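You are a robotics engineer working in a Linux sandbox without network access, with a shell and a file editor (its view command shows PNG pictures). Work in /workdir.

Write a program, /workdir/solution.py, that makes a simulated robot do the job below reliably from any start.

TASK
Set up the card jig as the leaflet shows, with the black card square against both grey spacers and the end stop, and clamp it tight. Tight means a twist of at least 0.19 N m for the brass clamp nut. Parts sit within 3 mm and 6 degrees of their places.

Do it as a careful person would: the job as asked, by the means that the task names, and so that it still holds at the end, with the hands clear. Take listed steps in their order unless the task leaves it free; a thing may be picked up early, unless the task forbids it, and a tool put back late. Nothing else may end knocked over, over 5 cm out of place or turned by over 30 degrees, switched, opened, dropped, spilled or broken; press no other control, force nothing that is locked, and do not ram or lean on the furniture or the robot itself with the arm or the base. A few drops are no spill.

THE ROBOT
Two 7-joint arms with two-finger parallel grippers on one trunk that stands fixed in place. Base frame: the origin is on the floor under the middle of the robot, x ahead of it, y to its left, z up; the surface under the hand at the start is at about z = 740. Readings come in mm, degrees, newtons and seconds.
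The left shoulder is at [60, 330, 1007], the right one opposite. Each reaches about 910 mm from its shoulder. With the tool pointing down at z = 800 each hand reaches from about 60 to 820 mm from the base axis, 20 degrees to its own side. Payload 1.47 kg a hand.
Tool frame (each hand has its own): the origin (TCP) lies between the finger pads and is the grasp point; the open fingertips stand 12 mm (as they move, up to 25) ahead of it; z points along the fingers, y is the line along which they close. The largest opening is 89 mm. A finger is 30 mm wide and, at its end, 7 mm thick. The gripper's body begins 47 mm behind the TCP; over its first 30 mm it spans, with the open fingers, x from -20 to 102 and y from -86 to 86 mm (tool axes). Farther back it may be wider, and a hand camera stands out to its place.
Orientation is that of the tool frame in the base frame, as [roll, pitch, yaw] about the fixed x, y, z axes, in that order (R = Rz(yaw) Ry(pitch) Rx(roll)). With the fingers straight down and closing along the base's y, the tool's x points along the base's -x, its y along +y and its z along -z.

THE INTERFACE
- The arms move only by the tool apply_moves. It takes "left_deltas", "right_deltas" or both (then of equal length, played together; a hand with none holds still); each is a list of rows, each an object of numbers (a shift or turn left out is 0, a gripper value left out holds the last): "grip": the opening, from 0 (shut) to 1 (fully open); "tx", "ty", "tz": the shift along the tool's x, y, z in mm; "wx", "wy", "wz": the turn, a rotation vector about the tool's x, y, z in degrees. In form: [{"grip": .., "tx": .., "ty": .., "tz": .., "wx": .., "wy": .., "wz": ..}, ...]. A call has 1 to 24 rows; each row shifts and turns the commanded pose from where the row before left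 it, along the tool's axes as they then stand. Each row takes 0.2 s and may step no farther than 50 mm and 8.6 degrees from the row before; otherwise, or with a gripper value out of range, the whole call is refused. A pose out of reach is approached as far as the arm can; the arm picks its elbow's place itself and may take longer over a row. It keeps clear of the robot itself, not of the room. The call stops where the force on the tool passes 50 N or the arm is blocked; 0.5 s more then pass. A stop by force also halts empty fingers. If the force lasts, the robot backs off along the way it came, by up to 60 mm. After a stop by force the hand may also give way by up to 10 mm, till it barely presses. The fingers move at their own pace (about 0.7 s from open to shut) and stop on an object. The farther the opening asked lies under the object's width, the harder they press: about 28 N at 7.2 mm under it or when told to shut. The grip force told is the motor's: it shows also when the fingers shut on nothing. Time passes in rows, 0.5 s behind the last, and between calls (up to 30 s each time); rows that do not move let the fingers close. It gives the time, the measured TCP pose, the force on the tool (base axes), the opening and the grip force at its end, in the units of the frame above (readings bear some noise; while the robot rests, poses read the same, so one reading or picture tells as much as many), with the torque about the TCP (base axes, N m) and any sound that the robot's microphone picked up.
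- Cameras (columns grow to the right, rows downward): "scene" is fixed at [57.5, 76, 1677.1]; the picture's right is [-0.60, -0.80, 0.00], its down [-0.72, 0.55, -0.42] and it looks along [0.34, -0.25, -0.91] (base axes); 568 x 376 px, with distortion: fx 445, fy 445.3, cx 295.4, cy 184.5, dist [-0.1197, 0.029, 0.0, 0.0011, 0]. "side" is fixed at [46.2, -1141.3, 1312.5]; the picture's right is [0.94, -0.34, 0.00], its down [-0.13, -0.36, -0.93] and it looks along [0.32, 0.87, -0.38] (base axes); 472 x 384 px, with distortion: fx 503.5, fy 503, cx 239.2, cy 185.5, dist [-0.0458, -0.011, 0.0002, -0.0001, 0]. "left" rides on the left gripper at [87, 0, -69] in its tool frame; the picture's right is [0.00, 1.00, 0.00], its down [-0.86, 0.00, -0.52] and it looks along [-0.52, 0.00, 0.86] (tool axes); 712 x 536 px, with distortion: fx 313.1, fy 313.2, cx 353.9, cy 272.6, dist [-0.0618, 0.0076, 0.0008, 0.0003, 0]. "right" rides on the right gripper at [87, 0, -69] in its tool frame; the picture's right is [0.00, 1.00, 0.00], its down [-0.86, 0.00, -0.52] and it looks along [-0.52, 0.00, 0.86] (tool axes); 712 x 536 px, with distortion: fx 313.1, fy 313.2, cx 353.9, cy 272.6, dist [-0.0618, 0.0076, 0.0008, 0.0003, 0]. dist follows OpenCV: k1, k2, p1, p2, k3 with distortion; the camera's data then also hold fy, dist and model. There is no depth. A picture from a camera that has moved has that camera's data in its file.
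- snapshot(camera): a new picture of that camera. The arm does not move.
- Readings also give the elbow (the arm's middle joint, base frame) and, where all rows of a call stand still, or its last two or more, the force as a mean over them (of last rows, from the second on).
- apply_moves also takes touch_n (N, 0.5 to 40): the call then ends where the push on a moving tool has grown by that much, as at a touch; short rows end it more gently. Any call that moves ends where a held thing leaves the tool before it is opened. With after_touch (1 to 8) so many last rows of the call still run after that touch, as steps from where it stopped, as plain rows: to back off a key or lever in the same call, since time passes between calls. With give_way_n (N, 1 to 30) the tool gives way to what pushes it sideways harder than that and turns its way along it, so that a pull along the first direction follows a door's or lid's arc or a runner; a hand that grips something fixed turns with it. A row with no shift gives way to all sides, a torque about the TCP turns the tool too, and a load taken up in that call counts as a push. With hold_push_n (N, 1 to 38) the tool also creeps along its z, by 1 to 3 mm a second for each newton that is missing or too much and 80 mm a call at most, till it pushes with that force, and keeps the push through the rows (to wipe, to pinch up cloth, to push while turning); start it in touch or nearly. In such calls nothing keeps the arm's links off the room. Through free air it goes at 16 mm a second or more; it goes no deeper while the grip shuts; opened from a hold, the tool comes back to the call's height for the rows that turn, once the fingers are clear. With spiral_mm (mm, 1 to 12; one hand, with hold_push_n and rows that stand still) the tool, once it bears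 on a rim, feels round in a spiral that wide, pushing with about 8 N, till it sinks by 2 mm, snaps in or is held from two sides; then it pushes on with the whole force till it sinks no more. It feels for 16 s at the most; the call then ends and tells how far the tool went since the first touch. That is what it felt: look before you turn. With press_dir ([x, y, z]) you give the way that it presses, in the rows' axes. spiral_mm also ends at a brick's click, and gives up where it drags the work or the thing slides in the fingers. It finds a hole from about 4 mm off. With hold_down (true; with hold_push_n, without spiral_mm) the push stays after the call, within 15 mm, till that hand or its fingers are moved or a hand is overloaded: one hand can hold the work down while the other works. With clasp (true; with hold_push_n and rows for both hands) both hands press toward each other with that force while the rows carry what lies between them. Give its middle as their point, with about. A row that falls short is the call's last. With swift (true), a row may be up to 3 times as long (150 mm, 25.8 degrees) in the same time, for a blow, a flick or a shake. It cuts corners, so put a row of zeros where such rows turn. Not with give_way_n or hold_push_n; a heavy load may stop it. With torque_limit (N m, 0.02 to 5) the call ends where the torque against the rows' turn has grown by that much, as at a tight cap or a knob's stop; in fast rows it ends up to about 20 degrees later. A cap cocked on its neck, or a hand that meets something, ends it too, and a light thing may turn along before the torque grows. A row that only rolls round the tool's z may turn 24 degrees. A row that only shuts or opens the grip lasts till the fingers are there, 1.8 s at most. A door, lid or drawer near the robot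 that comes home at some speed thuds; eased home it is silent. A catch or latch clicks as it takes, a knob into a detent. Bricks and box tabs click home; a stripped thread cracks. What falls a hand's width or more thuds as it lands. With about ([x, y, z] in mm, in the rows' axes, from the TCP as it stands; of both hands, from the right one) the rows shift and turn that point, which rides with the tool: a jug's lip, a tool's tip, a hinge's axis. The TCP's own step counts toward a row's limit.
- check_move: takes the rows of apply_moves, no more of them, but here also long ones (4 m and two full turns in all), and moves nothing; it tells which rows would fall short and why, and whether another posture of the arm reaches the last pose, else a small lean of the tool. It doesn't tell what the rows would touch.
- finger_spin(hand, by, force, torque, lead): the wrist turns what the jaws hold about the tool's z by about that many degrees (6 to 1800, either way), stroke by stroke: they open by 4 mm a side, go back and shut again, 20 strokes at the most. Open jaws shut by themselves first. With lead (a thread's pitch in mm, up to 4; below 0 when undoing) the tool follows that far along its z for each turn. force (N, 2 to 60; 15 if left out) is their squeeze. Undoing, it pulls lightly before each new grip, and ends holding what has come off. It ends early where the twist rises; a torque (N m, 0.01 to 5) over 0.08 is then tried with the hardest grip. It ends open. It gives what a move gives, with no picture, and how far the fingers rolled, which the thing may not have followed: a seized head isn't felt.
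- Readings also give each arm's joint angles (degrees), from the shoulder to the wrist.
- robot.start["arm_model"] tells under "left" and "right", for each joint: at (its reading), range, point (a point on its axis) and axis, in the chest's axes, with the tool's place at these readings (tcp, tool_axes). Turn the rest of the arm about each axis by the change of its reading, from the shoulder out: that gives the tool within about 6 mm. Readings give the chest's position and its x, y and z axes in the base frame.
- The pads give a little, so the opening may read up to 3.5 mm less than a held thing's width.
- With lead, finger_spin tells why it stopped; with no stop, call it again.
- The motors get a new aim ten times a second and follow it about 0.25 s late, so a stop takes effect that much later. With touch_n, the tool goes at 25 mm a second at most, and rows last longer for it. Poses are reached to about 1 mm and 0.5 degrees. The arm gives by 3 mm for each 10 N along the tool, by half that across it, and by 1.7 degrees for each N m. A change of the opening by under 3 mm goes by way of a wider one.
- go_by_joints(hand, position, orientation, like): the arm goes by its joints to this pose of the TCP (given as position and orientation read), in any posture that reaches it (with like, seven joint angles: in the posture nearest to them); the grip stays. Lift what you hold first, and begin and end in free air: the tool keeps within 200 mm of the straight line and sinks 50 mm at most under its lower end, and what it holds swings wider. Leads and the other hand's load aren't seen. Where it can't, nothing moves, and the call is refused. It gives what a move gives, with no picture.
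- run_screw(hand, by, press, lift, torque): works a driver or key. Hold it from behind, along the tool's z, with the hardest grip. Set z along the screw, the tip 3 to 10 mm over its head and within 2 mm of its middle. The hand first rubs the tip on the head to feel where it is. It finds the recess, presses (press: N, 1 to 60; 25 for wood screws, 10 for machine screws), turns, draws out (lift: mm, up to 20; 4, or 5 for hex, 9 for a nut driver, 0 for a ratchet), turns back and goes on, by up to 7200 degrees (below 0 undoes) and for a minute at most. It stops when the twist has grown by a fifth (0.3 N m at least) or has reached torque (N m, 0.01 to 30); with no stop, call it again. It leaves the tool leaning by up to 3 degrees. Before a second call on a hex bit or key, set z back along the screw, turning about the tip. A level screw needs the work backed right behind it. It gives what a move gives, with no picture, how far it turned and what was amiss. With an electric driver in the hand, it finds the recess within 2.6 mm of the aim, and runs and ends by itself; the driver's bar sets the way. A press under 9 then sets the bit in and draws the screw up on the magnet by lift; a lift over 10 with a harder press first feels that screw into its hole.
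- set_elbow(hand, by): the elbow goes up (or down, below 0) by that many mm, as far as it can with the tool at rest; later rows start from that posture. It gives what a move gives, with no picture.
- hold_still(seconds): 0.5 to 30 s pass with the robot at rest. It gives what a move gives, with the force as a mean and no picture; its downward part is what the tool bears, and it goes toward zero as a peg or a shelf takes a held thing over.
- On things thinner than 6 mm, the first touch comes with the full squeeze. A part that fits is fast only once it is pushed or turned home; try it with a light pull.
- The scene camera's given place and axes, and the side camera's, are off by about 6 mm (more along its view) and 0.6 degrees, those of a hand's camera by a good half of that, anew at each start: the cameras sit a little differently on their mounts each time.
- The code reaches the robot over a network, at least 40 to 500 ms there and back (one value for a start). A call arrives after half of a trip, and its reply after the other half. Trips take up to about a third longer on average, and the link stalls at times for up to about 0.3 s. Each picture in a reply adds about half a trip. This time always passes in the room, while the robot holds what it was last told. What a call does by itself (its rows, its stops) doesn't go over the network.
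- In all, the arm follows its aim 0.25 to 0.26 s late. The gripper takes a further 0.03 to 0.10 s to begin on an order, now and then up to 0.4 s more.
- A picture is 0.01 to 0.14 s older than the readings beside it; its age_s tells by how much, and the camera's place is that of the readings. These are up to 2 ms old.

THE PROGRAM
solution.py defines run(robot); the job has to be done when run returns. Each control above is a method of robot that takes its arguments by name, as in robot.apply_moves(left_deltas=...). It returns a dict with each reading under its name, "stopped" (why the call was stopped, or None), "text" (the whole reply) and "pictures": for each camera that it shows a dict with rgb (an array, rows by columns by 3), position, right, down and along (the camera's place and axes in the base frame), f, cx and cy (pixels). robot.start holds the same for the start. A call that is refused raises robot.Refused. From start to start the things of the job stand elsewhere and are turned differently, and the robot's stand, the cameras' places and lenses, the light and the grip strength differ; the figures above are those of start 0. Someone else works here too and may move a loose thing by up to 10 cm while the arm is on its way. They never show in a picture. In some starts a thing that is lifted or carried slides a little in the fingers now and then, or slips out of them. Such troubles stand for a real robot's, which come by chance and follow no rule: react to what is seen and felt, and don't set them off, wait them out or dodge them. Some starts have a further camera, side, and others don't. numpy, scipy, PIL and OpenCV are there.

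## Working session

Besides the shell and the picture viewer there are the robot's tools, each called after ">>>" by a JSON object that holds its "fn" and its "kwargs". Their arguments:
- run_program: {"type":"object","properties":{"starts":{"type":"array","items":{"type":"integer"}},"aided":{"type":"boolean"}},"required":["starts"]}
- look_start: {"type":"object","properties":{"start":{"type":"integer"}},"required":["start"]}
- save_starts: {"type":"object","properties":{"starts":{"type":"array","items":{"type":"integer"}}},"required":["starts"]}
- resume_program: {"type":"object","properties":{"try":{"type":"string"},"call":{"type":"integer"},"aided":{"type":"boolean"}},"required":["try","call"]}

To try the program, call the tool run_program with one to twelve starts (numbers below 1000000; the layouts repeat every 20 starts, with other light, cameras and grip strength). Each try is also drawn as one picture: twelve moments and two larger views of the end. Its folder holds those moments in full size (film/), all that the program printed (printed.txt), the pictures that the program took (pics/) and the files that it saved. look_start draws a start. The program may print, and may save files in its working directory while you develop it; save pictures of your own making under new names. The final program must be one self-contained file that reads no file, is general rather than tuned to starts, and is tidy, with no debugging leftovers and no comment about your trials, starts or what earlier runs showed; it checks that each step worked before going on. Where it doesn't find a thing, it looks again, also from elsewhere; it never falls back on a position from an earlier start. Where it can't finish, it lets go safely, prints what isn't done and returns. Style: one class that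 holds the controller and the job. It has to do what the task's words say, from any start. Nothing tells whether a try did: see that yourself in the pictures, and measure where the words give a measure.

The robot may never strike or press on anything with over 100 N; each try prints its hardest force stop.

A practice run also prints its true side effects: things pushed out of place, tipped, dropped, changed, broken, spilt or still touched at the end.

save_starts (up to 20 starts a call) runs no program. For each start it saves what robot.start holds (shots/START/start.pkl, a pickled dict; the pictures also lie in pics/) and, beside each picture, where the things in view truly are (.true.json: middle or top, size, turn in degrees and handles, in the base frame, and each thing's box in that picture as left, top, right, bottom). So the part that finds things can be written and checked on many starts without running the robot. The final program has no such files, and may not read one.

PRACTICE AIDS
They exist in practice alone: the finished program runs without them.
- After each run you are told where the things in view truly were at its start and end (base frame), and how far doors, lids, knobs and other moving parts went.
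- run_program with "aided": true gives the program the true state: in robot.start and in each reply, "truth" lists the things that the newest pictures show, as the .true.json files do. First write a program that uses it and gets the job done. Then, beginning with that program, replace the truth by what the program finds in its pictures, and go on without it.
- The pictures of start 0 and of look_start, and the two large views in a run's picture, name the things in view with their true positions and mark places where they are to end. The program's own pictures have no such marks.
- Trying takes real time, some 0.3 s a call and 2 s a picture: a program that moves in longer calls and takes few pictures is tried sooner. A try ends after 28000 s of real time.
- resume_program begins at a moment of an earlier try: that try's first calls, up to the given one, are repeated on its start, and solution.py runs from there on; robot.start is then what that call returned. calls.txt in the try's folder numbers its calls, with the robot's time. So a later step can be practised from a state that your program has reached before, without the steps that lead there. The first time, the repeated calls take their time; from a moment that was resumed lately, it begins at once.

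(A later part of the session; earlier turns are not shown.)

```bash
cd /workdir && cat src/b_vision.py src/c_detect.py
```

```text
# ---------------------------------------------------------------------------------- pictures

FAINT_EDGE = 0.35


def make_view(picture, camera, blind=()):
    """A picture with its camera's pose. blind lists the solids that stand in the camera's way."""
    image = cv2.GaussianBlur(picture['rgb'].astype(np.float32), (0, 0), 0.6)
    return SimpleNamespace(
        image=image, camera=camera, blind=list(blind), dist=np.array(picture['dist'], float),
        focal=np.array([picture['f'], picture['fy']]), centre=np.array([picture['cx'], picture['cy']]))


def reframed(view, matrix):
    """The same view in another frame, into which the matrix leads."""
    return SimpleNamespace(**{**vars(view), 'camera': matrix @ view.camera, 'blind': placed(matrix, view.blind)})


def behind(view, solids):
    """The same view with more solids in the camera's way."""
    return SimpleNamespace(**{**vars(view), 'blind': view.blind + list(solids)})


def project(view, points):
    local = (points - view.camera[:3, 3]) @ view.camera[:3, :3]
    x, y = np.moveaxis(local[..., :2] / np.maximum(local[..., 2:], 1e-3), -1, 0)
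    k1, k2, p1, p2, k3 = view.dist
    r2 = np.minimum(x * x + y * y, 3.0)
    radial = 1 + r2 * (k1 + r2 * (k2 + r2 * k3))
    bent = np.stack([x * radial + 2 * p1 * x * y + p2 * (r2 + 2 * x * x),
                     y * radial + 2 * p2 * x * y + p1 * (r2 + 2 * y * y)], -1)
    return bent * view.focal + view.centre


def sample(view, pixels):
    pixels = np.clip(pixels, -10, 5000).astype(np.float32)
    return cv2.remap(view.image, pixels[..., 0], pixels[..., 1], cv2.INTER_CUBIC, borderMode=cv2.BORDER_REPLICATE)


def colours_at(view, points):
    return sample(view, project(view, points)[None])[0]


def in_sight(view, points):
    flat = points.reshape(-1, 3)
    pixels = project(view, flat)
    inside = ((pixels > 4) & (pixels < np.array(view.image.shape[1::-1]) - 5)).all(1)
    return (inside & ~hidden(flat, view.camera[:3, 3], view.blind)).reshape(points.shape[:-1])


def find_edges(view, points, directions, reach):
    """Search the picture across model edges, up to reach pixels to each side. Gives the pixels of
    the edges found, their normals and their contrast, which is 1 or more for a clear edge."""
    pixels = project(view, points)
    along = project(view, points + 0.1 * directions) - pixels
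    along /= norm(along, axis=1, keepdims=True) + 1e-9
    normals = along[:, ::-1] * (-1, 1)
    offsets = np.arange(-reach - 1, reach + 1.01, 0.5)
    lines = pixels[:, None] + offsets[:, None] * normals[:, None]
    profile = sum(sample(view, lines + shift * along[:, None]) for shift in (-1, 0, 1)) / 3
    change = profile[:, 2:] - profile[:, :-2]
    contrast = norm(2 * change - change.mean(-1, keepdims=True), axis=-1)
    before, middle, after = contrast[:, :-2], contrast[:, 1:-1], contrast[:, 2:]
    peaks = np.sqrt(middle) * ((middle > before) & (middle >= after)) * np.exp(-0.5 * (offsets[2:-2] / reach) ** 2)
    best = np.arange(len(pixels)), peaks.argmax(1)
    curve = np.minimum(before[best] - 2 * middle[best] + after[best], -1e-6)
    offset = offsets[2:-2][best[1]] + 0.25 * np.clip((before[best] - after[best]) / curve, -1, 1)
    clear = 7 + 0.08 * profile[:, 2:-2][best].mean(-1)
    return pixels + offset[:, None] * normals, normals, middle[best] * (peaks[best] > 0) / clear


def showing(part, matrix, view):
    """The rows of the part's edges that the view shows."""
    edges = part.edges
    eye = apply(inverse(matrix), view.camera[:3, 3])
    sight = eye - edges[:, :3]
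    one, other = ((sight * edges[:, i:i + 3]).sum(1) / norm(sight, axis=1) for i in (6, 9))
    edges = edges[np.where(edges[:, 12] > 0, np.maximum(one, other) > edges[:, 12], one * other < 0)]
    if not part.symmetric:
        edges = edges[~hidden(edges[:, :3], eye, [(frame, half - 0.3, False) for frame, half, _ in part.solids])]
    return edges[in_sight(view, apply(matrix, edges[:, :3]))]


def evidence(part, matrix, view):
    """For each edge sample that the view should show: how well the picture bears it out, from 0
    to 1, and the direction in which it faces in the picture."""
    edges = showing(part, matrix, view)
    if not len(edges):
        return np.zeros(0), np.zeros(0)
    points = apply(matrix, edges[:, :3])
    pixels, normals, contrast = find_edges(view, points, edges[:, 3:6] @ matrix[:3, :3].T, 1.5)
    near = np.abs(((project(view, points) - pixels) * normals).sum(1)) < 0.9
    outward = normals * np.sign(((pixels - project(view, matrix[:3, 3])) * normals).sum(1))[:, None]
    return near * np.minimum(contrast, 1) ** 2, np.arctan2(outward[:, 1], outward[:, 0])


def fit_part(part, guess, views, spread, reaches=(6, 4, 2.5, 1.5), axes=None):
    """Fit the part's edges to the views. spread says how far the pose may be expected to lie from
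    the guess, as shifts along and turns about the given axes (those of the views' frame if none).
    Gives the pose and its support: the share of the part's edges that the pictures bear out."""
    pivot = pose(guess[:3, 3])
    if axes is not None:
        pivot[:3, :3] = axes[:3, :3]
    rest = inverse(pivot) @ guess
    step, prior = np.zeros(6), 1 / np.array(spread, float) ** 2
    for reach in reaches:
        matrix = pivot @ nudge(step) @ rest
        matches = []
        for view in views:
            edges = showing(part, matrix, view)
            if len(edges):
                pixels, normals, contrast = find_edges(
                    view, apply(matrix, edges[:, :3]), edges[:, 3:6] @ matrix[:3, :3].T, reach)
                good = contrast > FAINT_EDGE
                matches.append((view, edges[good, :3], pixels[good], normals[good]))
        if sum(len(match[1]) for match in matches) < 15:
            return guess, 0.0

        def misses(trial):
            moved = pivot @ nudge(trial) @ rest
            return np.concatenate([((project(view, apply(moved, points)) - pixels) * normals).sum(1)
                                   for view, points, pixels, normals in matches])

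        for _ in range(4):
            miss = misses(step)
            slope = np.stack([(misses(step + 0.01 * unit) - miss) / 0.01 for unit in np.eye(6)], 1)
            weight = 1 / (1 + (miss / max(0.4, reach / 4)) ** 2)
            step -= np.linalg.solve((slope.T * weight) @ slope + np.diag(prior),
                                    (slope.T * weight) @ miss + prior * step)
    matrix = pivot @ nudge(step) @ rest
    borne_out = np.concatenate([evidence(part, matrix, view)[0] for view in views])
    return matrix, borne_out.sum() / max(len(borne_out), 20)


def fit_resting(part, guess, views, floors):
    """Fit a loose part: as lying squarely on one of the floors, unless the views show that it leans."""
    free, support = fit_part(part, guess, views, (4, 4, 3, 3, 3, 4))
    rest = nearest_rest(part, free)
    yaw = step_of(free @ inverse(rest))[5]
    floor = floor_under(free[None, :3, 3], floors + [CARD_REST] * (part is CARD))[0]
    level = pose((*free[:2, 3], floor), yaw) @ rest
    level, level_support = fit_part(part, level, views, (4, 4, 0.2, 0.05, 0.05, 4))
    return (level, level_support) if level_support > support - 0.07 else (free, support)


def plate_outline(eye):
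    """Points and directions along those sides of the plate whose top edge stands against the board."""
    corners = np.c_[rectangle(*PLATE_SIZE), np.full(4, -0.2)]
    rows = []
    for start, end in zip(corners, np.roll(corners, -1, axis=0)):
        if np.cross(end - start, eye - start)[2] > -1000:
            rows += edge(start, end, (0, 0, 1), (0, 0, 1), margin=6)[::2]
    return np.array(rows)[:, :3], np.array(rows)[:, 3:6]


def woodiness(view, jig):
    """The view with an image that is zero on the grey plate, however it is lit, and high on wood."""
    spots = apply(jig, [(x, y, 0) for x in range(-55, 56, 5) for y in range(-70, 71, 5)])
    colours = colours_at(view, spots[in_sight(view, spots)])
    ratio = np.median(colours[:, 0] / np.maximum(colours[:, 2], 1))
    warm = view.image[..., 0] - ratio * view.image[..., 2]
    return SimpleNamespace(**{**vars(view), 'image': np.dstack([warm + 100] * 3)})


def fit_plate(views, jig, calibrating=False):
    """Fit the plate's pose to views of it and, when calibrating from several sides, the hand
    camera's place on its mount. Gives the correction to the mount, the plate's pose and the share
    of the plate's edges that the pictures bear out."""
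    views = [woodiness(view, jig) for view in views]
    cameras = [view.camera for view in views]
    spread = np.array([4, 4, 6, 0.5, 0.5, 0.5, 30, 30, 2, 10, 0.5] if calibrating else
                      [0.01] * 6 + [3, 3, 0.3, 2, 0.1])
    values = np.zeros(11)       # the mount's shift and turn, the plate's shift and yaw, the edges' bias

    def arrange(trial):
        for view, camera in zip(views, cameras):
            view.camera = camera @ nudge(trial[:6])
        return jig @ pose(trial[6:9], trial[9])

    for reach in (16, 10, 6, 3, 2):
        plate, matches, count = arrange(values), [], 0
        for view in views:
            points, directions = plate_outline(apply(inverse(plate), view.camera[:3, 3]))
            seen = in_sight(view, apply(plate, points))
            pixels, normals, contrast = find_edges(view, apply(plate, points), directions @ plate[:3, :3].T, reach)
            good = seen & (contrast > FAINT_EDGE)
            matches.append((view, points[good], pixels[good], normals[good]))
            count += seen.sum()

        def misses(trial):
            moved = arrange(trial)
            return np.concatenate([((project(view, apply(moved, points)) - pixels) * normals).sum(1) + trial[10]
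                                   for view, points, pixels, normals in matches] + [trial / spread])

        values = least_squares(misses, values, loss='cauchy', f_scale=max(0.4, reach / 5)).x
    return nudge(values[:6]), arrange(values), np.sum(np.abs(misses(values)[:-11]) < 1) / max(count, 1)


def leaflet_frame(foot, lean, yaw):
    """The leaflet's frame: x points out of its back, z up along it."""
    return pose((foot, 0, TABLE_TOP), yaw) @ pose(pitch=lean)


def find_leaflet(views):
    """Find the leaflet's plane as the one on which the other views show the same print as the
    first. Gives the solids that the hands have to keep out of."""
    grid = np.array([[(0, y, z) for y in range(-150, 151, 2)] for z in range(12, 100, 2)], float)

    def agreement(values):
        points = apply(leaflet_frame(*values), grid)
        seen = [in_sight(view, points) for view in views]
        prints = [cv2.GaussianBlur(sample(view, project(view, points)).mean(-1), (0, 0), 1) for view in views]
        shared = [(seen[0] & other_seen, other) for other_seen, other in zip(seen[1:], prints[1:])]
        likeness = [np.corrcoef(prints[0][both], other[both])[0, 1] for both, other in shared if both.sum() > 600]
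        return np.nan_to_num(np.mean(likeness)) if likeness else 0.0

    start = max(((foot, 30.0, 0.0) for foot in range(110, 260, 4)), key=agreement)
    simplex = np.vstack([start, start + np.diag([4.0, 3.0, 2.0])])
    best = minimize(lambda values: (values - start) ** 2 @ (0, 0.001, 0.004) - agreement(values), start,
                    method='Nelder-Mead', options={'initial_simplex': simplex, 'xatol': 0.2, 'fatol': 1e-3})
    frame = leaflet_frame(*best.x) if -best.fun > 0.6 else leaflet_frame(135, 30, 0)    # as near as it can stand
    return placed(frame, [block((-4, -215, -10), (200, 210, 320))])

# ---------------------------------------------------------------------------------- finding things

def fixed_view(picture):
    """A view in the base frame, from the camera's place as the robot gives it."""
    camera = pose(picture['position'])
    camera[:3, :3] = np.array([picture['right'], picture['down'], picture['along']]).T
    return make_view(picture, camera)


def ground_grid(low, high, z, pitch):
    """Points on a level plane; rows go along y and columns along x."""
    x, y = np.meshgrid(np.arange(low[0], high[0], pitch), np.arange(low[1], high[1], pitch))
    return np.dstack([x, y, np.full_like(x, z)])


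def spot_plate(view):
    """Look for the grey plate on the wooden board. Gives a score up to 1 and the plate's pose."""
    grid = ground_grid((150, -550), (900, 450), PLATE_HEIGHT, 3.0)
    image = sample(view, project(view, grid))
    warmth = ((image[..., 0] - image[..., 2]) / (image.sum(-1) + 60)).astype(np.float32)
    seen = in_sight(view, grid).astype(np.float32)
    patch = ground_grid((-126, -126), (127, 127), 0, 3.0)
    best = 0.0, np.eye(4)
    for yaw in range(-40, 41, 4):
        out = (np.abs(apply(pose(yaw=-yaw), patch)[..., :2]) - np.array(PLATE_SIZE) / 2).max(-1)
        inner, rim = (out < -2).astype(np.float32), ((out > 2) & (out < 14)).astype(np.float32)
        means, spread, share = [], 0.0, 1.0
        for mask in (inner, rim):
            count = np.maximum(cv2.filter2D(seen, -1, mask, borderType=cv2.BORDER_CONSTANT), 1)
            mean, square = (cv2.filter2D(seen * warmth ** power, -1, mask, borderType=cv2.BORDER_CONSTANT) / count
                            for power in (1, 2))
            means.append(mean)
            spread = spread + np.maximum(square - mean ** 2, 0)
            share = np.minimum(share, count / mask.sum())
        step = np.maximum(means[1] - means[0], 0)
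        score = step ** 2 / (step ** 2 + 2 * spread + 0.002) * (share > 0.85)
        top = np.unravel_index(score.argmax(), score.shape)
        if score[top] > best[0]:
            best = score[top], pose(grid[top], yaw)
    return best


def find_white(view):
    """The colour that white takes in this camera, judged by the wood round the plate."""
    points = ground_grid((-100, -190), (85, 185), BOARD_TOP, 4.0).reshape(-1, 3)
    points = points[(floor_under(points, SURFACES + POSTS + [PLATE, CARD_REST]) == BOARD_TOP) & in_sight(view, points)]
    return np.median(colours_at(view, points), axis=0) / (0.94, 0.84, 0.68)


def has_colour(colours, name):
    """Which of the colours, given as shares of white, go by this name. Brass and the
    glossy card may shine white."""
    red, green, blue = np.moveaxis(colours, -1, 0)
    light = colours.mean(-1)
    warm, greenish = (red - blue) / (light + 0.15), (green - (red + blue) / 2) / (light + 0.15)
    plain = (np.abs(warm + 0.02) < 0.15) & (np.abs(greenish) < 0.1)
    return {'blue': warm < -0.5,
            'yellow': (warm > 0.5) & (greenish > 0.2),
            'brass': ((warm > 0.05) & (greenish > -0.02) & (light > 0.15)) | (light > 0.95),
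            'black': (colours.max(-1) < 0.3) | plain,
            'white': plain & (light > 0.6),
            'grey': plain & (light > 0.3)}[name]


MAP_LEVEL, MAP_PITCH = -4.0, 1.5


def aim_of(view):
    """The middle of what a hand camera sees of the bench, past the fingers."""
    eye, sight = view.camera[:3, 3], view.camera[:3, :3] @ (0, -0.15, 1)
    return (eye + sight * (MAP_LEVEL - eye[2]) / sight[2])[:2]


def make_map(view, white, reach):
    """The view as seen from straight above, within reach of the point that it looks at. It holds
    the colours, the places near dark spots, and the edges' directions as doubled angles."""
    eye, middle = view.camera[:3, 3], aim_of(view)
    grid = ground_grid(middle - reach, middle + reach, MAP_LEVEL, MAP_PITCH)
    seen = in_sight(view, grid)
    colours = (sample(view, project(view, grid)) / white).astype(np.float32)
    light = colours.max(-1)
    dark = (light < 0.65 * cv2.morphologyEx(light, cv2.MORPH_CLOSE, np.ones((9, 9)))) | (light < 0.2) | ~seen
    tones = np.sqrt(np.maximum(colours, 0) + 0.02)
    tones = 2 * tones - tones.mean(-1, keepdims=True)
    doubled = -((cv2.Sobel(tones, -1, 1, 0) + 1j * cv2.Sobel(tones, -1, 0, 1)) ** 2).sum(-1)
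    doubled = doubled / (np.abs(doubled) + 0.1) * seen
    field = cv2.GaussianBlur(doubled.real, (0, 0), 1) + 1j * cv2.GaussianBlur(doubled.imag, (0, 0), 1)
    return SimpleNamespace(eye=eye, white=white, grid=grid, seen=seen, colours=colours, field=field,
                           dark=cv2.dilate(dark.astype(np.uint8), np.ones((3, 3))) > 0)


def map_cells(chart, places, points):
    """The map's rows and columns in which the points show, once shifted to each of the places."""
    x, y, z = ((places[:, i, None] - chart.eye[i]).astype(np.float32) + points[:, i].astype(np.float32)
               for i in range(3))
    scale = np.float32((MAP_LEVEL - chart.eye[2]) / MAP_PITCH) / z
    corner = ((chart.eye - chart.grid[0, 0]) / MAP_PITCH + 0.5).astype(np.float32)
    return (np.clip(y * scale + corner[1], 0, chart.seen.shape[0] - 1).astype(int),
            np.clip(x * scale + corner[0], 0, chart.seen.shape[1] - 1).astype(int))


def edge_match(chart, part, matrix, places):
    """How well the map follows the part's edges and holes, with its pose shifted to each place."""
    scores = np.zeros(len(places))
    holes = np.array([(x, 0, part.size[2] / 2) for x in part.holes if matrix[2, 2] > 0.8]).reshape(-1, 3)
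    likely = chart.dark[map_cells(chart, places, apply(matrix, holes))].all(1)
    places, edges = places[likely], part.edges[::3]
    points = apply(matrix, edges[:, :3])
    along, one, other = (edges[:, i:i + 3] @ matrix[:3, :3].T for i in (3, 6, 9))
    sight = chart.eye - places
    one, other = (sight @ normal.T > (points * normal).sum(1) for normal in (one, other))
    shown = (one != other) | (one & (edges[:, 12] > 0))
    slant = (sight[:, :2] @ (1, 1j) / sight[:, 2]).astype(np.complex64)
    along = (along[:, :2] @ (1, 1j)).astype(np.complex64) - slant[:, None] * along[:, 2].astype(np.float32)
    length = np.abs(along) + 1e-6
    agreement = (chart.field[map_cells(chart, places, points)] * along.conj() ** 2).real / length
    scores[likely] = (agreement * shown).sum(1) / (length * shown).sum(1)
    return scores


def likeness(part, matrix, view, white):
    """How much the view looks like the part at this pose, from 0 to 1. Its edges, its colour, its
    holes and each of its sides all have to be there; the sides the more so where no hole shows."""
    if in_sight(view, apply(matrix, part.edges[:, :3])).mean() < 0.75:
        return 0.0
    borne_out, facing = evidence(part, matrix, view)
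    frame, half, _ = part.solids[0]
    body = apply(matrix @ frame, np.array(list(product((-0.6, -0.3, 0.3, 0.6), repeat=3))) * half)
    marks = [borne_out.mean(), has_colour(colours_at(view, body) / white, part.colour).mean() + 0.4]
    holes = part.holes if matrix[2, 2] > 0.8 else ()
    for x in holes:
        spots = apply(matrix, np.c_[np.vstack([(x, 0), circle(6.5, 8, x)]), np.full(9, part.size[2] / 2)])
        light = colours_at(view, spots).mean(-1)
        marks.append(1.4 - light[0] / max(np.median(light[1:]), 1))
    for angle in np.arange(8) * np.pi / 4:
        side = borne_out[np.cos(facing - angle) > 0.6]
        marks.append((side.mean() if len(side) > 2 else 0.3) + (0.5 if holes else 0.2))
    return min(marks)


def spot(part, rests, chart, view, floors, taken):
    """Find the parts of this kind that lie on the floors in one of the given ways, but not inside
    the taken solids. Gives their poses."""
    coloured = cv2.blur((has_colour(chart.colours, part.colour) & chart.seen).astype(np.float32),
                        (int(part.size[1] / MAP_PITCH) | 1,) * 2)
    busy = cv2.blur(np.abs(chart.field), (int(1.2 * part.size[0] / MAP_PITCH) | 1,) * 2)
    places = chart.grid[::2, ::2][((coloured > 0.35) & (busy > 0.08))[::2, ::2]]
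    places[:, 2] = floor_under(places, floors + [CARD_REST] * (part is CARD))
    places = places[np.isfinite(places[:, 2])]
    rise = places[:, 2:] + part.size[2] / 2 - MAP_LEVEL
    places[:, :2] += (chart.eye[:2] - places[:, :2]) * rise / (chart.eye[2] - MAP_LEVEL)
    places = places[clearance(places + (0, 0, part.size[2] / 2), taken) > 0]
    fits = []
    for rest in rests if len(places) else ():
        spin = 1 if part.is_round and tilt(rest) < 1 else 180 if part.symmetric and tilt(rest) % 90 < 1 else 360
        yaws = range(0, spin, 10)
        scores = np.array([edge_match(chart, part, pose(yaw=yaw) @ rest, places) for yaw in yaws])
        best = scores.max(0)
        for _ in range(5):
            top = best.argmax()
            if best[top] < 0.22:
                break
            guess = pose(places[top], yaws[scores[:, top].argmax()]) @ rest
            square, _ = fit_part(part, guess, [view], (4, 4, 2, 0.3, 0.3, 6))
            fits.append((likeness(part, square, view, chart.white) + 0.03, square))
            for _ in range(2):
                guess, _ = fit_part(part, guess, [view], (4, 4, 3, 6, 6, 6))
            fits.append((likeness(part, guess, view, chart.white), guess))
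            best[norm(places - places[top], axis=1) < 8] = 0
    found = []
    for mark, matrix in sorted(fits, key=lambda fit: -fit[0]):
        if mark > 0.7 and not inside(part, matrix, taken) and not any(
                same_place(part, matrix, other) for other in found):
            found.append(matrix)
    return found


@cache
def leanings(part, steep):
    """Ways in which the part may lean on something, with its lowest point on the floor."""
    rolls = (22, 45, 68) if part is CLAMP or steep else (22,) if part.is_round else (15,)
    rolls += () if part.symmetric else tuple(-roll for roll in rolls)
    pitches = () if part.is_round else (15, 35) if steep else (15,)
    turns = [pose(roll=roll) for roll in rolls] + [pose(pitch=pitch) @ part.rests[0] for pitch in pitches]
    return [raised(turn, -apply(turn, part.edges[:, :3])[:, 2].min()) for turn in turns]


def survey(parts, sought, view, white, reach, floors, taken):
    """Find loose parts of these kinds in a view, as (part, pose). Pale parts that lean or lie on
    their side take long to find: of those, only the kind that is sought is looked for in that way."""
    chart = make_map(view, white, reach)
    found = []
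    for part in sorted(parts, key=lambda part: -part.size[0]):
        rests = part.rests + leanings(part, part is sought) if part in (sought, RISER, CLAMP) else part.rests[:1]
        others = [solid for other, matrix in found for solid in placed(matrix, other.solids)]
        found += [(part, matrix) for matrix in spot(part, rests, chart, behind(view, others), floors, taken + others)]
    return found
```

```bash
cd /workdir && cat dev/l.sh dev/build.sh dev/pv.py dev/tr.py dev/t31.py dev/hook_drop.py dev/hook_log.py dev/offline.py dev/common.py dev/mkresume.py; ls dev
```

```text
#!/bin/sh
grep -v "< scan\|fit measure_hold\|is_seated.*False\|   plate \|changed by as mu\|< let_go" /workdir/runs/$1/log.txt | sed 's/  */ /g' | cut -c1-${2:-210}
#!/bin/sh
cd /workdir; cat src/*.py > solution.py; for h in "$@"; do cat dev/hook_$h.py >> solution.py; done; python -m py_compile solution.py
# pv.py RUN out.png idx... : pictures of a run, cropped round a truth name or whole
exec(open('/workdir/dev/common.py').read())
D=load('/workdir/runs/'+sys.argv[1]); ims=[];labs=[]
name=sys.argv[2]
for i in map(int,sys.argv[3:]):
    e=D['log'][i]; v=view_of(D,e)
    if name=='-': ims.append(cv2.resize(v.image,None,fx=.6,fy=.6,interpolation=cv2.INTER_AREA)); labs.append(i); continue
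    ts=[t for t in e['truth'] if t['name']==name]
    if not ts: continue
    t=ts[0]; m=inverse(D['jig'][e['hand']])@pose(t['centre'])
    print(i,e['by'],t['centre'],t['yaw'],t['tilt'],t['size'],m[:3,3])
    ims.append(crop(v,m,PN[name],half=70,n=400,dots=False)); labs.append(i)
montage(ims,'/workdir/dev/o.png',3,1.0,labs)
exec(open('/workdir/dev/common.py').read())
D=load('/workdir/runs/'+sys.argv[1]); last=None
for i,e in enumerate(D['log']):
    s=[(t['centre'],t['yaw'],t['tilt']) for t in e['truth'] or [] if t['name']==sys.argv[2]]
    if s and s!=last: print(i,e['call'],e['hand'],e['by'],e['nseated'],s,'prev seen',globals().get('pi')); last=s
    if s: pi=(i,e['call'],e['by'])
# t31.py RUN partname idx... : detector on logged pictures
exec(open('/workdir/dev/common.py').read())
D=load('/workdir/runs/'+sys.argv[1]); name=sys.argv[2]; part=PN[name]
for i in map(int,sys.argv[3:]):
    e=D['log'][i]; v=view_of(D,e); h=e['hand']
    white=find_white(view_of(D,[x for x in D['log'] if x['hand']==h][0]))
    seated=[s for st in STEPS[:e['nseated']] for s in placed(st.seat,st.part.solids)]
    t0=time.time()
    f=survey([part],part,v,white,0.9*v.camera[2,3],SURFACES+[PLATE]+seated[:1],POSTS+NEIGHBOURS+D['leaflet']+seated)
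    tr=[(apply(inverse(D['jig'][h]),t['centre']),t['yaw'],t['tilt']) for t in e['truth'] if t['name']==name]
    print(i,e['by'][1],f'{time.time()-t0:.1f}s',[(np.r_[m[:3,3],Rotation.from_matrix(m[:3,:3]).as_euler('xyz',degrees=True)].round(1),round(likeness(p,m,v,white),2)) for p,m in f],'TRUE',tr)


# ---- dev: let each part go once, at a random moment of its carry
_rng = np.random.default_rng()
_DROP = {'left': {}, 'which': None}
_send = CardJig.send
def _send2(self, hand, rows, **options):
    by = [f.function for f in _ins.stack()[1:9]]
    key = len(self.seated)
    if self.load and 'carry' in by and 'set_down' not in by and (_DROP['which'] is None or self.load.part in _DROP['which']):
        left = _DROP['left'].setdefault(key, int(_rng.integers(3, 17)))
        if left is not None and left < len(rows):
            _DROP['left'][key] = None
            rows = [dict(r) for r in rows[:left + 3]]
            rows[left]['grip'] = min(1.0, (self.load.across + 12) / FULL_OPENING)
            _send(self, hand, rows, **options)
            _say('DROPPED', self.load.part, self.tool(hand) @ self.load.held)
            _send(self, hand, [{'grip': 0.0}])
            return False
        if left is not None: _DROP['left'][key] = left - len(rows)
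    return _send(self, hand, rows, **options)
CardJig.send = _send2


# ---- dev logging
import pickle as _pk, inspect as _ins, time as _time
np.set_printoptions(suppress=True, precision=1, linewidth=220)
_LOG = []; _J = []
_OUT = open('log.txt', 'w'); _print = print; _LAST = ['']
def print(*a):
    _print(*a, file=_OUT, flush=True)
    if not str(a[0]).startswith(('[', '  ')) and 'is in its place' not in str(a[0]): _print(*a)
_PN = {'end stop': STOP, 'toe clamp': CLAMP, 'brass clamp nut': NUT, 'riser block': RISER, 'metal card': CARD, 'grey spacer': SPACER}
def _f(x):
    if isinstance(x, Part): return x.name
    if isinstance(x, np.ndarray) and x.shape == (4, 4):
        return str(np.r_[x[:3, 3], Rotation.from_matrix(x[:3, :3]).as_euler('xyz', degrees=True)])
    if isinstance(x, SimpleNamespace):
        if hasattr(x, 'image'): return 'view'
        if hasattr(x, 'seat'): return 'step ' + x.part.name
        return '{' + ' '.join(f'{k}={_f(v)}' for k, v in vars(x).items()) + '}'
    if isinstance(x, (float, np.floating)): return f'{x:.2f}'
    if isinstance(x, (list, tuple)):
        return '(' + ', '.join(_f(v) for v in x[:8]) + (f'..{len(x)}' if len(x) > 8 else '') + ')'
    return str(x)
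def _say(*a):
    j = _J[0]
    print(f"[{j.state['time_s']:.0f} c{j.robot.n}]", *[_f(x) for x in a])
class _Spy:
    def __init__(s, r): s._r = r; s.n = 0; s.start = r.start; s.Refused = r.Refused; s.truth = r.start.get('truth')
    def __getattr__(s, k):
        f = getattr(s._r, k)
        def g(**kw):
            r = f(**kw); s.n += 1
            if k == 'snapshot': s.truth = r.get('truth'); s.pic = r['pictures'][kw['camera']]
            else:
                if k == 'go_by_joints': print('      call', s.n, k, kw['hand'], _J[0].state[kw['hand'] + '_joint angles'], '->', r[kw['hand'] + '_joint angles'])
                extra = {a: (b[:70] if isinstance(b, str) else b) for a, b in r.items() if not a.startswith(("stopped in", 'left', 'right', 'chest', 'truth', 'text', 'time', 'pictures')) and b}
                extra.update({a: b for a, b in r.items() if 'short' in a})
                if extra:
                    h = _J[0].active or 'right'
                    print(f'      call {s.n} {k}', [f.function for f in _ins.stack()[2:5]], extra, 'F', r[h + '_contact_force'], 'w', r[h + '_width'])
            return r
        return g
_look = CardJig.look
def _look2(self, hand):
    v = _look(self, hand)
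    _LOG.append(dict(hand=hand, call=self.robot.n, by=[f.function for f in _ins.stack()[1:5]], pic=self.robot.pic, truth=self.robot.truth, tool=self.tool(hand), jig=self.bench[hand].copy(),
                     mount=self.mount[hand].copy(), w=self.opening(hand), cal=hand in self.white, nseated=len(self.seated),
                     plate=self.plate.copy(), load=(self.load.part.name, self.load.held.copy()) if self.load else None))
    return v
CardJig.look = _look2
def _wrap(name, args=slice(0, 0), pre=False, post=None):
    f = getattr(CardJig, name)
    def g(self, *a, **k):
        if pre: _say('>', name, *a[args])
        r = f(self, *a, **k)
        _say('<', name, *(() if pre else a[args]), '->', r, *(post(self, *a) if post else ()))
        return r
    setattr(CardJig, name, g)
_wrap('plan', slice(0, 2)); _wrap('inspect', slice(0, 2)); _wrap('take', post=lambda s, h, *a: ('held', h.held, 'w', s.opening(h.hand)))
_wrap('measure_hold', post=lambda s, v: (s.load.held, 'pic', len(_LOG) - 1)); _wrap('let_go'); _wrap('push_on_pins', post=lambda s, st: (s.tool(s.load.hand) @ s.load.held,))
_wrap('lay_card', post=lambda s, st: (s.tool(s.load.hand) @ s.load.held,)); _wrap('rearrange', slice(0, 2), True); _wrap('give_up_hold', pre=True)
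_wrap('scan', post=lambda s, *a: ('pic', len(_LOG) - 1, [(p.name[-6:], m[:3, 3]) for p, m in s.loose]))
_wrap('is_seated', slice(0, 2)); _wrap('tighten', post=lambda s: (s.seated[-1],))
_travel = CardJig.travel
def _travel2(self, hand, goal, opening=None):
    r = _travel(self, hand, goal, opening)
    if not r: _say('!! travel failed', hand, goal, 'at', self.tool(hand), self.state[hand + '_joint angles'], 'stretch', self.stretch(hand, goal), 'wrist', self.wrist_turn(hand, goal))
    return r
CardJig.travel = _travel2
_fit = fit_part
def fit_part(part, guess, views, *a, **k):
    m, s = _fit(part, guess, views, *a, **k)
    fr = _ins.currentframe().f_back; by = fr.f_code.co_name
    if by.startswith('<'): by = fr.f_back.f_code.co_name
    if by in ('take', 'place', 'measure_gaps', 'measure_hold', 'tighten', 'confirm'): _say('   fit', by, part, m, s, 'moved', step_of(inverse(guess) @ m), 'pic', len(_LOG) - 1)
    return m, s
_gaps = card_gaps
def card_gaps(*a):
    r = _gaps(*a); _say('   gaps', r); return r
_cal = fit_plate
def fit_plate(*a, **k):
    r = _cal(*a, **k); _say('   calibrate' if k else '   plate', r if k else r[1:]); return r
_leaf = find_leaflet
def find_leaflet(*a):
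    r = _leaf(*a); _say('   leaflet', r[0][0]); return r
def _summary(job):
    return f'SUMMARY seated {len(job.seated)} plate {_f(job.plate)}'
def run(robot):
    job = CardJig(_Spy(robot)); _J.append(job); t0 = _time.time()
    try: job.run()
    finally:
        _say('end; real', _time.time() - t0, 'cpu', _time.process_time(), 'pictures', len(_LOG))
        print(_summary(job))
        _pk.dump(dict(log=_LOG, jig=job.bench, mount=job.mount, leaflet=job.leaflet), open('log.pkl', 'wb'))
_wrap('slide', slice(0, 4), True)
exec(open('/workdir/dev/common.py').read()); exec(open('/workdir/src/d_job.py').read())
def f6(m): return np.r_[m[:3,3],Rotation.from_matrix(m[:3,:3]).as_euler('xyz',degrees=True)].round(1)
def offline(run,n,loose=()):
    D=load('/workdir/runs/'+run); j=CardJig(SimpleNamespace(start={}))
    j.bench=D['jig']; j.mount=D['mount']; j.leaflet=D['leaflet']; j.active='right'
    j.white={h:find_white(view_of(D,[x for x in D['log'] if x['hand']==h][0])) for h in SIDE if any(x['hand']==h for x in D['log'])}
    j.seated=[(s.part,s.seat) for s in STEPS[:n]]; j.loose=list(loose)
    return j,D
def show(h): print({k:(f6(v) if isinstance(v,np.ndarray) else getattr(v,'name',v)) for k,v in vars(h).items()})
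import sys,pickle,time,json,glob
for f in ('a_geometry','b_vision','c_detect'): exec(open(f'/workdir/src/{f}.py').read())
np.set_printoptions(suppress=True,precision=2,linewidth=170)
PN = {'end stop': STOP, 'toe clamp': CLAMP, 'brass clamp nut': NUT, 'riser block': RISER, 'metal card': CARD, 'grey spacer': SPACER}
SURVEY=sorted(glob.glob('/workdir/runs/00[67]_start*'))
def load(run): return pickle.load(open(run+'/log.pkl','rb'))
def view_of(D,e,jig=None,mount=None):
    h=e['hand']; jig=D['jig'][h] if jig is None else jig; mount=D['mount'][h] if mount is None else mount
    tool=inverse(jig)@e['jig']@e['tool']
    return make_view(e['pic'],tool@mount,placed(tool,hand_solids(e['w'])))
def montage(ims,out,cols,sc=1.0,labels=None):
    o=[]
    for i,im in enumerate(ims):
        im=cv2.resize(np.ascontiguousarray(np.clip(im,0,255).astype(np.uint8)[::-1,::-1,::-1]),None,fx=sc,fy=sc,interpolation=cv2.INTER_CUBIC if sc>1 else cv2.INTER_AREA)
        if labels: cv2.putText(im,str(labels[i]),(5,15),0,0.5,(0,0,255),1)
        o.append(im)
    while len(o)%cols: o.append(o[0]*0)
    cv2.imwrite(out,np.vstack([np.hstack(o[i:i+cols]) for i in range(0,len(o),cols)]))
def true_pose(part, t):
    if part is CLAMP: return pose(t['centre'], t['yaw'], -t['tilt'] if t['tilt'] < 45 else 0, 90 if t['tilt'] > 45 else 0)
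    return pose(t['centre'], t['yaw'] + (90 if part in (RISER, CARD) else 0))
def crop(v,m,p,half=None,n=260,dots=True):
    half=half or p.size[0]*0.5+16
    c=project(v,m[:3,3]); d=norm(v.camera[:3,3]-m[:3,3]); r=half*313/d
    gx,gy=np.meshgrid(np.linspace(-r,r,n),np.linspace(-r,r,n))
    im=np.clip(sample(v,np.dstack([gx+c[0],gy+c[1]])),0,255).astype(np.uint8).copy()
    E=showing(p,m,v)
    if dots and len(E):
        for q,w in zip(project(v,apply(m,E[:,:3])),evidence(p,m,v)[0]):
            u=(q-c+r)/(2*r)*(n-1); cv2.circle(im,(int(u[0]+.5),int(u[1]+.5)),1,(0,255,0) if w>.5 else (255,0,0),-1)
    return im
# mkresume.py RUN nseated active
exec(open('/workdir/dev/offline.py').read())
n=int(sys.argv[2]); j,D=offline(sys.argv[1],n)
L=lambda d:{k:np.asarray(v).tolist() for k,v in d.items()}
open('/workdir/dev/hook_resume.py','w').write(f'''

# ---- dev: resume
def _restore(self):
    A = lambda d: {{k: np.array(v) for k, v in d.items()}}
    self.bench, self.mount, self.white = A({L(j.bench)}), A({L(j.mount)}), A({L(j.white)})
    self.leaflet = [(np.array({j.leaflet[0][0].tolist()}), np.array({j.leaflet[0][1].tolist()}), False)]
    self.active = {sys.argv[3]!r}
CardJig.find_plate = _restore
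_place = CardJig.place
CardJig.place = lambda self, step: step.seat if len(self.seated) < {n} else _place(self, step)
''')
F.pkl
a.png
b.png
base.py
build.sh
cam.py
common.py
corr0.npy
d_job_old.py
edge.py
hook_aid.py
hook_drop.py
hook_flat.py
hook_log.py
hook_pinch.py
hook_resume.py
hook_survey.py
l.sh
m0.png
m1.png
mkresume.py
mont.py
o.png
o0
o1
o1.png
o2
offline.py
pv.py
rows0.pkl
rows1.pkl
src_013
t1.py
t10.py
t11.py
t12.py
t13.py
t14.py
t15.py
t16.py
t17.py
t18.py
t19.py
t2.py
t20.py
t21.py
t22.py
t23.py
t24.py
t25.py
t3.py
t30.py
t31.py
t32.py
t33.py
t4.py
t5.py
t6.py
t7.py
t8.py
t9.py
tab.py
tr.py
v.py
```

```bash
cd /workdir && dev/l.sh 019_start77 230 | tail -80
```

```text
The toe clamp is in its place.
 call 531 go_by_joints right [-41.2, -22.6, -0.3, 125.5, 0.0, 77.1, -140.0] -> [-7.2, 2.7, 30.1, 115.2, -1.5, 62.5, -138.8]
[1473 c537] < inspect brass nut [ 33.9 -144.3 -4.5] -> ([ 34.1 -144.1 -4.9 -0. -0. 0.5], (view, view))
[1473 c537] < plan brass nut [ 34.1 -144.1 -4.9 -0. -0. 0.5] -> {part=brass nut hand=right room=7 held=[ 0. 0. 24.9 164.5 4.1 104.4] across=24.00 cost=134.10 pinch=False target=[ -2.5 -42.5 28. 0. 0. 75. ]}
[1473 c537] > rearrange brass nut [ 34.1 -144.1 -4.9 -0. -0. 0.5]
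[1473 c537] < plan brass nut [ 34.1 -144.1 -4.9 -0. -0. 0.5] -> {part=brass nut hand=right room=7 held=[ -0. 0. 22.9 -177.9 7.7 -164.9] across=24.00 cost=130.29 pinch=False target=[-50. 140. -2. 0. 0. 0.]}
[1473 c537] > slide brass nut [ 34.1 -144.1 -4.9 -0. -0. 0.5] [ 34.1 -144.1 -4.9] ([-26. 15. 0.])
[1498 c543] < slide -> None
[1498 c543] < rearrange -> None
 call 545 go_by_joints right [48.1, -38.8, -41.8, 145.3, -26.7, 67.9, -156.4] -> [-19.5, 3.1, 42.9, 115.4, -2.5, 62.2, 142.0]
[1525 c552] < inspect brass nut [ 8.1 -129.1 -4.9] -> ([ 32.5 -142.6 -4.9 -0. 0. 1.3], (view, view))
[1525 c552] < plan brass nut [ 32.5 -142.6 -4.9 -0. 0. 1.3] -> {part=brass nut hand=right room=7 held=[ -0. 0. 24.9 176. 6.9 149.8] across=24.00 cost=133.76 pinch=False target=[ -2.5 -42.5 28. 0. 0. 60. ]}
[1525 c552] > rearrange brass nut [ 32.5 -142.6 -4.9 -0. 0. 1.3]
[1525 c552] < plan brass nut [ 32.5 -142.6 -4.9 -0. 0. 1.3] -> {part=brass nut hand=right room=7 held=[ -0. 0. 22.9 176. 6.9 149.8] across=24.00 cost=129.78 pinch=False target=[-50. 140. -2. 0. 0. 30.]}
[1525 c552] > slide brass nut [ 32.5 -142.6 -4.9 -0. 0. 1.3] [ 32.5 -142.6 -4.9] ([-26. 15. 0.])
[1549 c558] < slide -> None
[1549 c558] < rearrange -> None
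 call 560 go_by_joints right [46.3, -37.7, -39.8, 145.2, -25.0, 67.3, -157.4] -> [-3.2, 2.6, 26.3, 115.5, -1.5, 62.1, -139.0]
[1564 c566] < inspect brass nut [ 6.6 -127.6 -4.9] -> ([ 32.8 -143. -4.9 -0. 0. 0.3], (view, view))
[1564 c566] < plan brass nut [ 32.8 -143. -4.9 -0. 0. 0.3] -> {part=brass nut hand=right room=7 held=[ -0. 0. 24.9 176. 6.9 149.8] across=24.00 cost=134.52 pinch=False target=[ -2.5 -42.5 28. 0. 0. 60. ]}
[1564 c566] > rearrange brass nut [ 32.8 -143. -4.9 -0. 0. 0.3]
[1564 c566] < plan brass nut [ 32.8 -143. -4.9 -0. 0. 0.3] -> {part=brass nut hand=right room=7 held=[ -0. 0. 22.9 176. 6.9 149.8] across=24.00 cost=129.72 pinch=False target=[-50. 140. -2. 0. 0. 30.]}
[1564 c566] > slide brass nut [ 32.8 -143. -4.9 -0. 0. 0.3] [ 32.8 -143. -4.9] ([-26. 15. 0.])
[1588 c572] < slide -> None
[1588 c572] < rearrange -> None
 call 574 go_by_joints right [47.6, -38.6, -40.9, 145.3, -26.1, 67.9, -156.4] -> [-3.8, 2.6, 26.8, 115.4, -1.5, 62.1, -138.8]
[1602 c580] < inspect brass nut [ 6.8 -128. -4.9] -> ([ 33. -143.5 -4.9 -0. 0. 0.8], (view, view))
[1602 c580] < plan brass nut [ 33. -143.5 -4.9 -0. 0. 0.8] -> {part=brass nut hand=right room=7 held=[ -0. 0. 24.9 173.1 4. 119.8] across=24.00 cost=134.10 pinch=False target=[ -2.5 -42.5 28. 0. 0. 90. ]}
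[1602 c580] > rearrange brass nut [ 33. -143.5 -4.9 -0. 0. 0.8]
[1602 c580] < plan brass nut [ 33. -143.5 -4.9 -0. 0. 0.8] -> {part=brass nut hand=right room=7 held=[ -0. 0. 22.9 -176. 6.9 -149.8] across=24.00 cost=130.22 pinch=False target=[-50. 140. -2. 0. 0. -30.]}
[1602 c580] > slide brass nut [ 33. -143.5 -4.9 -0. 0. 0.8] [ 33. -143.5 -4.9] ([-26. 15. 0.])
[1626 c586] < slide -> None
[1626 c586] < rearrange -> None
 call 588 go_by_joints right [48.3, -38.7, -42.1, 145.1, -26.9, 67.8, -156.2] -> [-19.1, 3.2, 42.4, 115.2, -2.5, 62.3, 141.6]
[1650 c595] < inspect brass nut [ 7. -128.5 -4.9] -> ([ 33.2 -143.6 -5. -0. 0. 0.3], (view, view))
[1650 c595] < plan brass nut [ 33.2 -143.6 -5. -0. 0. 0.3] -> {part=brass nut hand=right room=7 held=[ -0. 0. 24.9 173.1 4. 119.8] across=24.00 cost=134.40 pinch=False target=[ -2.5 -42.5 28. 0. 0. 90. ]}
[1650 c595] > rearrange brass nut [ 33.2 -143.6 -5. -0. 0. 0.3]
[1650 c595] < plan brass nut [ 33.2 -143.6 -5. -0. 0. 0.3] -> {part=brass nut hand=right room=7 held=[ -0. 0. 22.9 -176. 6.9 -149.8] across=24.00 cost=130.02 pinch=False target=[-50. 140. -2. 0. 0. -30.]}
[1650 c595] > slide brass nut [ 33.2 -143.6 -5. -0. 0. 0.3] [ 33.2 -143.6 -5. ] ([-26. 15. 0.])
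[1671 c601] < slide -> None
[1671 c601] < rearrange -> None
 call 603 go_by_joints right [47.5, -38.4, -41.0, 145.0, -26.1, 68.2, -156.4] -> [-3.6, 2.7, 26.6, 115.1, -1.4, 62.4, -138.8]
[1686 c609] < inspect brass nut [ 7.2 -128.6 -5. ] -> ([ 34.1 -144.4 -5. -0. -0. 0.6], (view, view))
[1686 c609] < plan brass nut [ 34.1 -144.4 -5. -0. -0. 0.6] -> {part=brass nut hand=right room=7 held=[ 0. 0. 24.9 164.5 4.1 104.4] across=24.00 cost=134.12 pinch=False target=[ -2.5 -42.5 28. 0. 0. 75. ]}
[1686 c609] > rearrange brass nut [ 34.1 -144.4 -5. -0. -0. 0.6]
[1686 c609] < plan brass nut [ 34.1 -144.4 -5. -0. -0. 0.6] -> {part=brass nut hand=right room=7 held=[ -0. 0. 22.9 -177.9 7.7 -164.9] across=24.00 cost=129.77 pinch=False target=[-50. 140. -2. 0. 0. 0.]}
[1686 c609] > slide brass nut [ 34.1 -144.4 -5. -0. -0. 0.6] [ 34.1 -144.4 -5. ] ([-26. 15. 0.])
[1710 c615] < slide -> None
[1710 c615] < rearrange -> None
 call 617 go_by_joints right [47.6, -38.3, -41.6, 144.9, -26.4, 67.9, -156.5] -> [-5.7, 2.9, 28.8, 115.0, -1.7, 62.5, -138.5]
[1724 c623] < inspect brass nut [ 8.1 -129.4 -5. ] -> ([ 34.2 -144.4 -5. -0. 0. 0.3], (view, view))
[1724 c623] < plan brass nut [ 34.2 -144.4 -5. -0. 0. 0.3] -> {part=brass nut hand=right room=7 held=[ -0. -0. 24.9 -177.9 7.7 -164.9] across=24.00 cost=133.99 pinch=False target=[ -2.5 -42.5 28. 0. 0. 15. ]}
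[1724 c623] > rearrange brass nut [ 34.2 -144.4 -5. -0. 0. 0.3]
[1724 c623] < plan brass nut [ 34.2 -144.4 -5. -0. 0. 0.3] -> {part=brass nut hand=right room=7 held=[ -0. 0. 22.9 -177.9 7.7 -164.9] across=24.00 cost=129.81 pinch=False target=[-50. 140. -2. 0. 0. 0.]}
[1724 c623] > slide brass nut [ 34.2 -144.4 -5. -0. 0. 0.3] [ 34.2 -144.4 -5. ] ([-26. 15. 0.])
[1745 c629] < slide -> None
[1745 c629] < rearrange -> None
 call 631 go_by_joints right [47.4, -39.0, -41.5, 145.2, -26.3, 68.1, -156.7] -> [-19.5, 3.1, 42.8, 115.4, -2.4, 62.2, 142.0]
[1771 c638] < inspect brass nut [ 8.2 -129.4 -5. ] -> ([ 34.4 -144.2 -4.9 -0. 0. 0.4], (view, view))
[1771 c638] < plan brass nut [ 34.4 -144.2 -4.9 -0. 0. 0.4] -> {part=brass nut hand=right room=7 held=[ 0. 0. 24.9 164.5 4.1 104.4] across=24.00 cost=133.98 pinch=False target=[ -2.5 -42.5 28. 0. 0. 75. ]}
[1771 c638] > rearrange brass nut [ 34.4 -144.2 -4.9 -0. 0. 0.4]
[1771 c638] < plan brass nut [ 34.4 -144.2 -4.9 -0. 0. 0.4] -> {part=brass nut hand=right room=7 held=[ 0. -0. 22.9 -173.1 4. -119.8] across=24.00 cost=129.99 pinch=False target=[-50. 140. -2. 0. 0. -60.]}
[1771 c638] > slide brass nut [ 34.4 -144.2 -4.9 -0. 0. 0.4] [ 34.4 -144.2 -4.9] ([-26. 15. 0.])
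[1795 c644] < slide -> None
[1795 c644] < rearrange -> None
 call 646 go_by_joints right [47.4, -38.8, -41.5, 145.5, -26.6, 67.5, -156.5] -> [-20.0, 3.4, 43.4, 115.1, -2.6, 62.6, 142.1]
[1821 c653] < inspect brass nut [ 8.4 -129.2 -4.9] -> ([ 27.5 -140.4 -1.4 50. 9.6 -129.5], (view, view))
[1821 c653] > rearrange brass nut [ 27.5 -140.4 -1.4 50. 9.6 -129.5]
[1821 c653] < plan brass nut [ 27.5 -140.4 -1.4 50. 9.6 -129.5] -> {part=brass nut hand=right room=7 held=[ -0. 0. 19.9 -106. 0. -90. ] across=24.00 cost=132.26 pinch=False target=[ -50. 140. 9. 18. 0. -150.]}
[1821 c653] < plan brass nut [ 27.5 -140.4 -1.4 50. 9.6 -129.5] -> {part=brass nut hand=right room=7 held=[ 0. 0. 22.4 -90. 0. 90. ] across=24.00 cost=136.78 pinch=False target=[-50. 140. 3. 90. 0. 90.]}
[1821 c653] > slide brass nut [ 27.5 -140.4 -1.4 50. 9.6 -129.5] [ 27.5 -140.4 -1.4] ([-14.5 3.9 0. ])
[1836 c657] < slide -> None
[1836 c657] < rearrange -> None
 call 659 go_by_joints right [31.5, -31.9, -29.1, 145.6, -16.5, 63.9, -166.1] -> [-21.9, 3.3, 45.3, 115.4, -2.7, 62.3, 142.2]
[1862 c666] < inspect brass nut [ 13.1 -136.5 -1.4] -> None
 call 677 go_by_joints left [6.1, -42.1, -4.2, 139.1, -2.7, 83.3, -136.4] -> [17.5, 3.3, 42.7, 115.2, -2.4, 62.4, -137.5]
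 call 682 go_by_joints right [-34.3, -23.6, -6.0, 126.2, -2.4, 77.1, -137.5] -> [-11.2, 2.9, 34.3, 115.3, -1.8, 62.4, -138.5]
Not finished: the brass nut was not found. Still to do: brass nut, clamping.
[1963 c699] end; real 4588.36 cpu 776.16 pictures 125
SUMMARY seated 6 plate [0. 0. 0. 0. 0. 0.]
```

```bash
cd /workdir && python dev/tr.py 019_start77 'brass clamp nut' | cut -c1-200; grep -n "pic [0-9]*" runs/019_start77/log.txt | grep -n "scan" | tail -45 | cut -c1-120 | head -8
```

```text
0 5 right ['look_at', 'ready', 'run', 'run'] 0 [([407.0, -344.0, 755.0], 75.0, 0)] prev seen None
20 94 left ['place', 'run', 'run', '<module>'] 0 [([407.0, -345.0, 755.0], 75.0, 0)] prev seen (19, 83, ['carry', 'line_up', 'push_on_pins', 'g'])
98 549 right ['look_at', 'inspect', 'g', 'locate'] 6 [([405.0, -343.0, 755.0], 77.0, 0)] prev seen (97, 537, ['look_at', 'inspect', 'g', 'locate'])
100 563 right ['look_at', 'inspect', 'g', 'locate'] 6 [([405.0, -343.0, 755.0], 85.0, 0)] prev seen (99, 552, ['look_at', 'inspect', 'g', 'locate'])
102 577 right ['look_at', 'inspect', 'g', 'locate'] 6 [([406.0, -344.0, 755.0], 88.0, 0)] prev seen (101, 566, ['look_at', 'inspect', 'g', 'locate'])
104 592 right ['look_at', 'inspect', 'g', 'locate'] 6 [([406.0, -344.0, 755.0], 89.0, 0)] prev seen (103, 580, ['look_at', 'inspect', 'g', 'locate'])
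106 606 right ['look_at', 'inspect', 'g', 'locate'] 6 [([407.0, -345.0, 755.0], 92.0, 0)] prev seen (105, 595, ['look_at', 'inspect', 'g', 'locate'])
108 620 right ['look_at', 'inspect', 'g', 'locate'] 6 [([407.0, -345.0, 755.0], 93.0, 0)] prev seen (107, 609, ['look_at', 'inspect', 'g', 'locate'])
110 635 right ['look_at', 'inspect', 'g', 'locate'] 6 [([407.0, -345.0, 755.0], 95.0, 0)] prev seen (109, 623, ['look_at', 'inspect', 'g', 'locate'])
112 650 right ['look_at', 'inspect', 'g', 'locate'] 6 [([400.0, -341.0, 758.0], 84.0, 49)] prev seen (111, 638, ['look_at', 'inspect', 'g', 'locate'])
114 663 right ['look_at', 'inspect', 'g', 'locate'] 6 [([393.0, -337.0, 759.0], 59.0, 90)] prev seen (113, 653, ['look_at', 'inspect', 'g', 'locate'])
95:238:[992 c346] < scan -> ([-4.5  0.4 12.5 -0.1 -0.   0.2]) pic 67 ((k card, [-4.5  0.4 12.5]), (ss nut, [  34.  -144.
96:239:[1005 c349] < scan -> ([-4.7  0.4 12.2  0.  -0.1  0.2]) pic 68 ((k card, [-4.7  0.4 12.2]), (ss nut, [  33.7 -144
105:258:[1038 c365] < scan -> ([ 110.6 -152.4  -11.1    0.6  -19.3 -158. ]) pic 71 (( clamp, [ 110.6 -152.4  -11.1]), (s
106:259:[1050 c368] < scan -> ([ 110.4 -151.9  -10.7   -0.2  -19.3 -158.2]) pic 72 (( clamp, [ 110.4 -151.9  -10.7]), (s
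110:272:[1102 c386] < scan -> ([-49.8 138.7  -6.7  -0.  -12.  179.8]) pic 75 (( clamp, [-49.8 138.7  -6.7]), (ss nut, [ 
111:273:[1114 c389] < scan -> ([-49.8 139.   -7.1   0.  -12.  179.8]) pic 76 (( clamp, [-49.8 139.   -7.1]), (ss nut, [ 
113:287:[1161 c407] < scan -> ([ -15.     7.8   18.7    0.1  -12.  -116.8]) pic 78 (( clamp, [-15.    7.8  18.7]), (ss n
114:288:[1175 c410] < scan -> ([ -14.9    7.7   18.4   -0.   -12.  -116.9]) pic 79 (( clamp, [-14.9   7.7  18.4]), (ss n
```

```bash
cd /workdir && python dev/pv.py 019_start77 'brass clamp nut' 96 97 112 113 114 115
```

```text
96 ['look_at', 'inspect', 'g', 'locate'] [407.0, -345.0, 755.0] 75.0 0 [24.0, 23.0, 14.0] [  34.25 -144.59   -5.32]
97 ['look_at', 'inspect', 'g', 'locate'] [407.0, -345.0, 755.0] 75.0 0 [24.0, 23.0, 14.0] [  34.25 -144.59   -5.32]
112 ['look_at', 'inspect', 'g', 'locate'] [400.0, -341.0, 758.0] 84.0 49 [24.0, 23.0, 14.0] [  27.25 -140.58   -2.32]
113 ['look_at', 'inspect', 'g', 'locate'] [400.0, -341.0, 758.0] 84.0 49 [24.0, 23.0, 14.0] [  27.25 -140.58   -2.32]
114 ['look_at', 'inspect', 'g', 'locate'] [393.0, -337.0, 759.0] 59.0 90 [24.0, 23.0, 14.0] [  20.26 -136.57   -1.32]
115 ['look_at', 'inspect', 'g', 'locate'] [393.0, -337.0, 759.0] 59.0 90 [24.0, 23.0, 14.0] [  20.26 -136.57   -1.32]
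```

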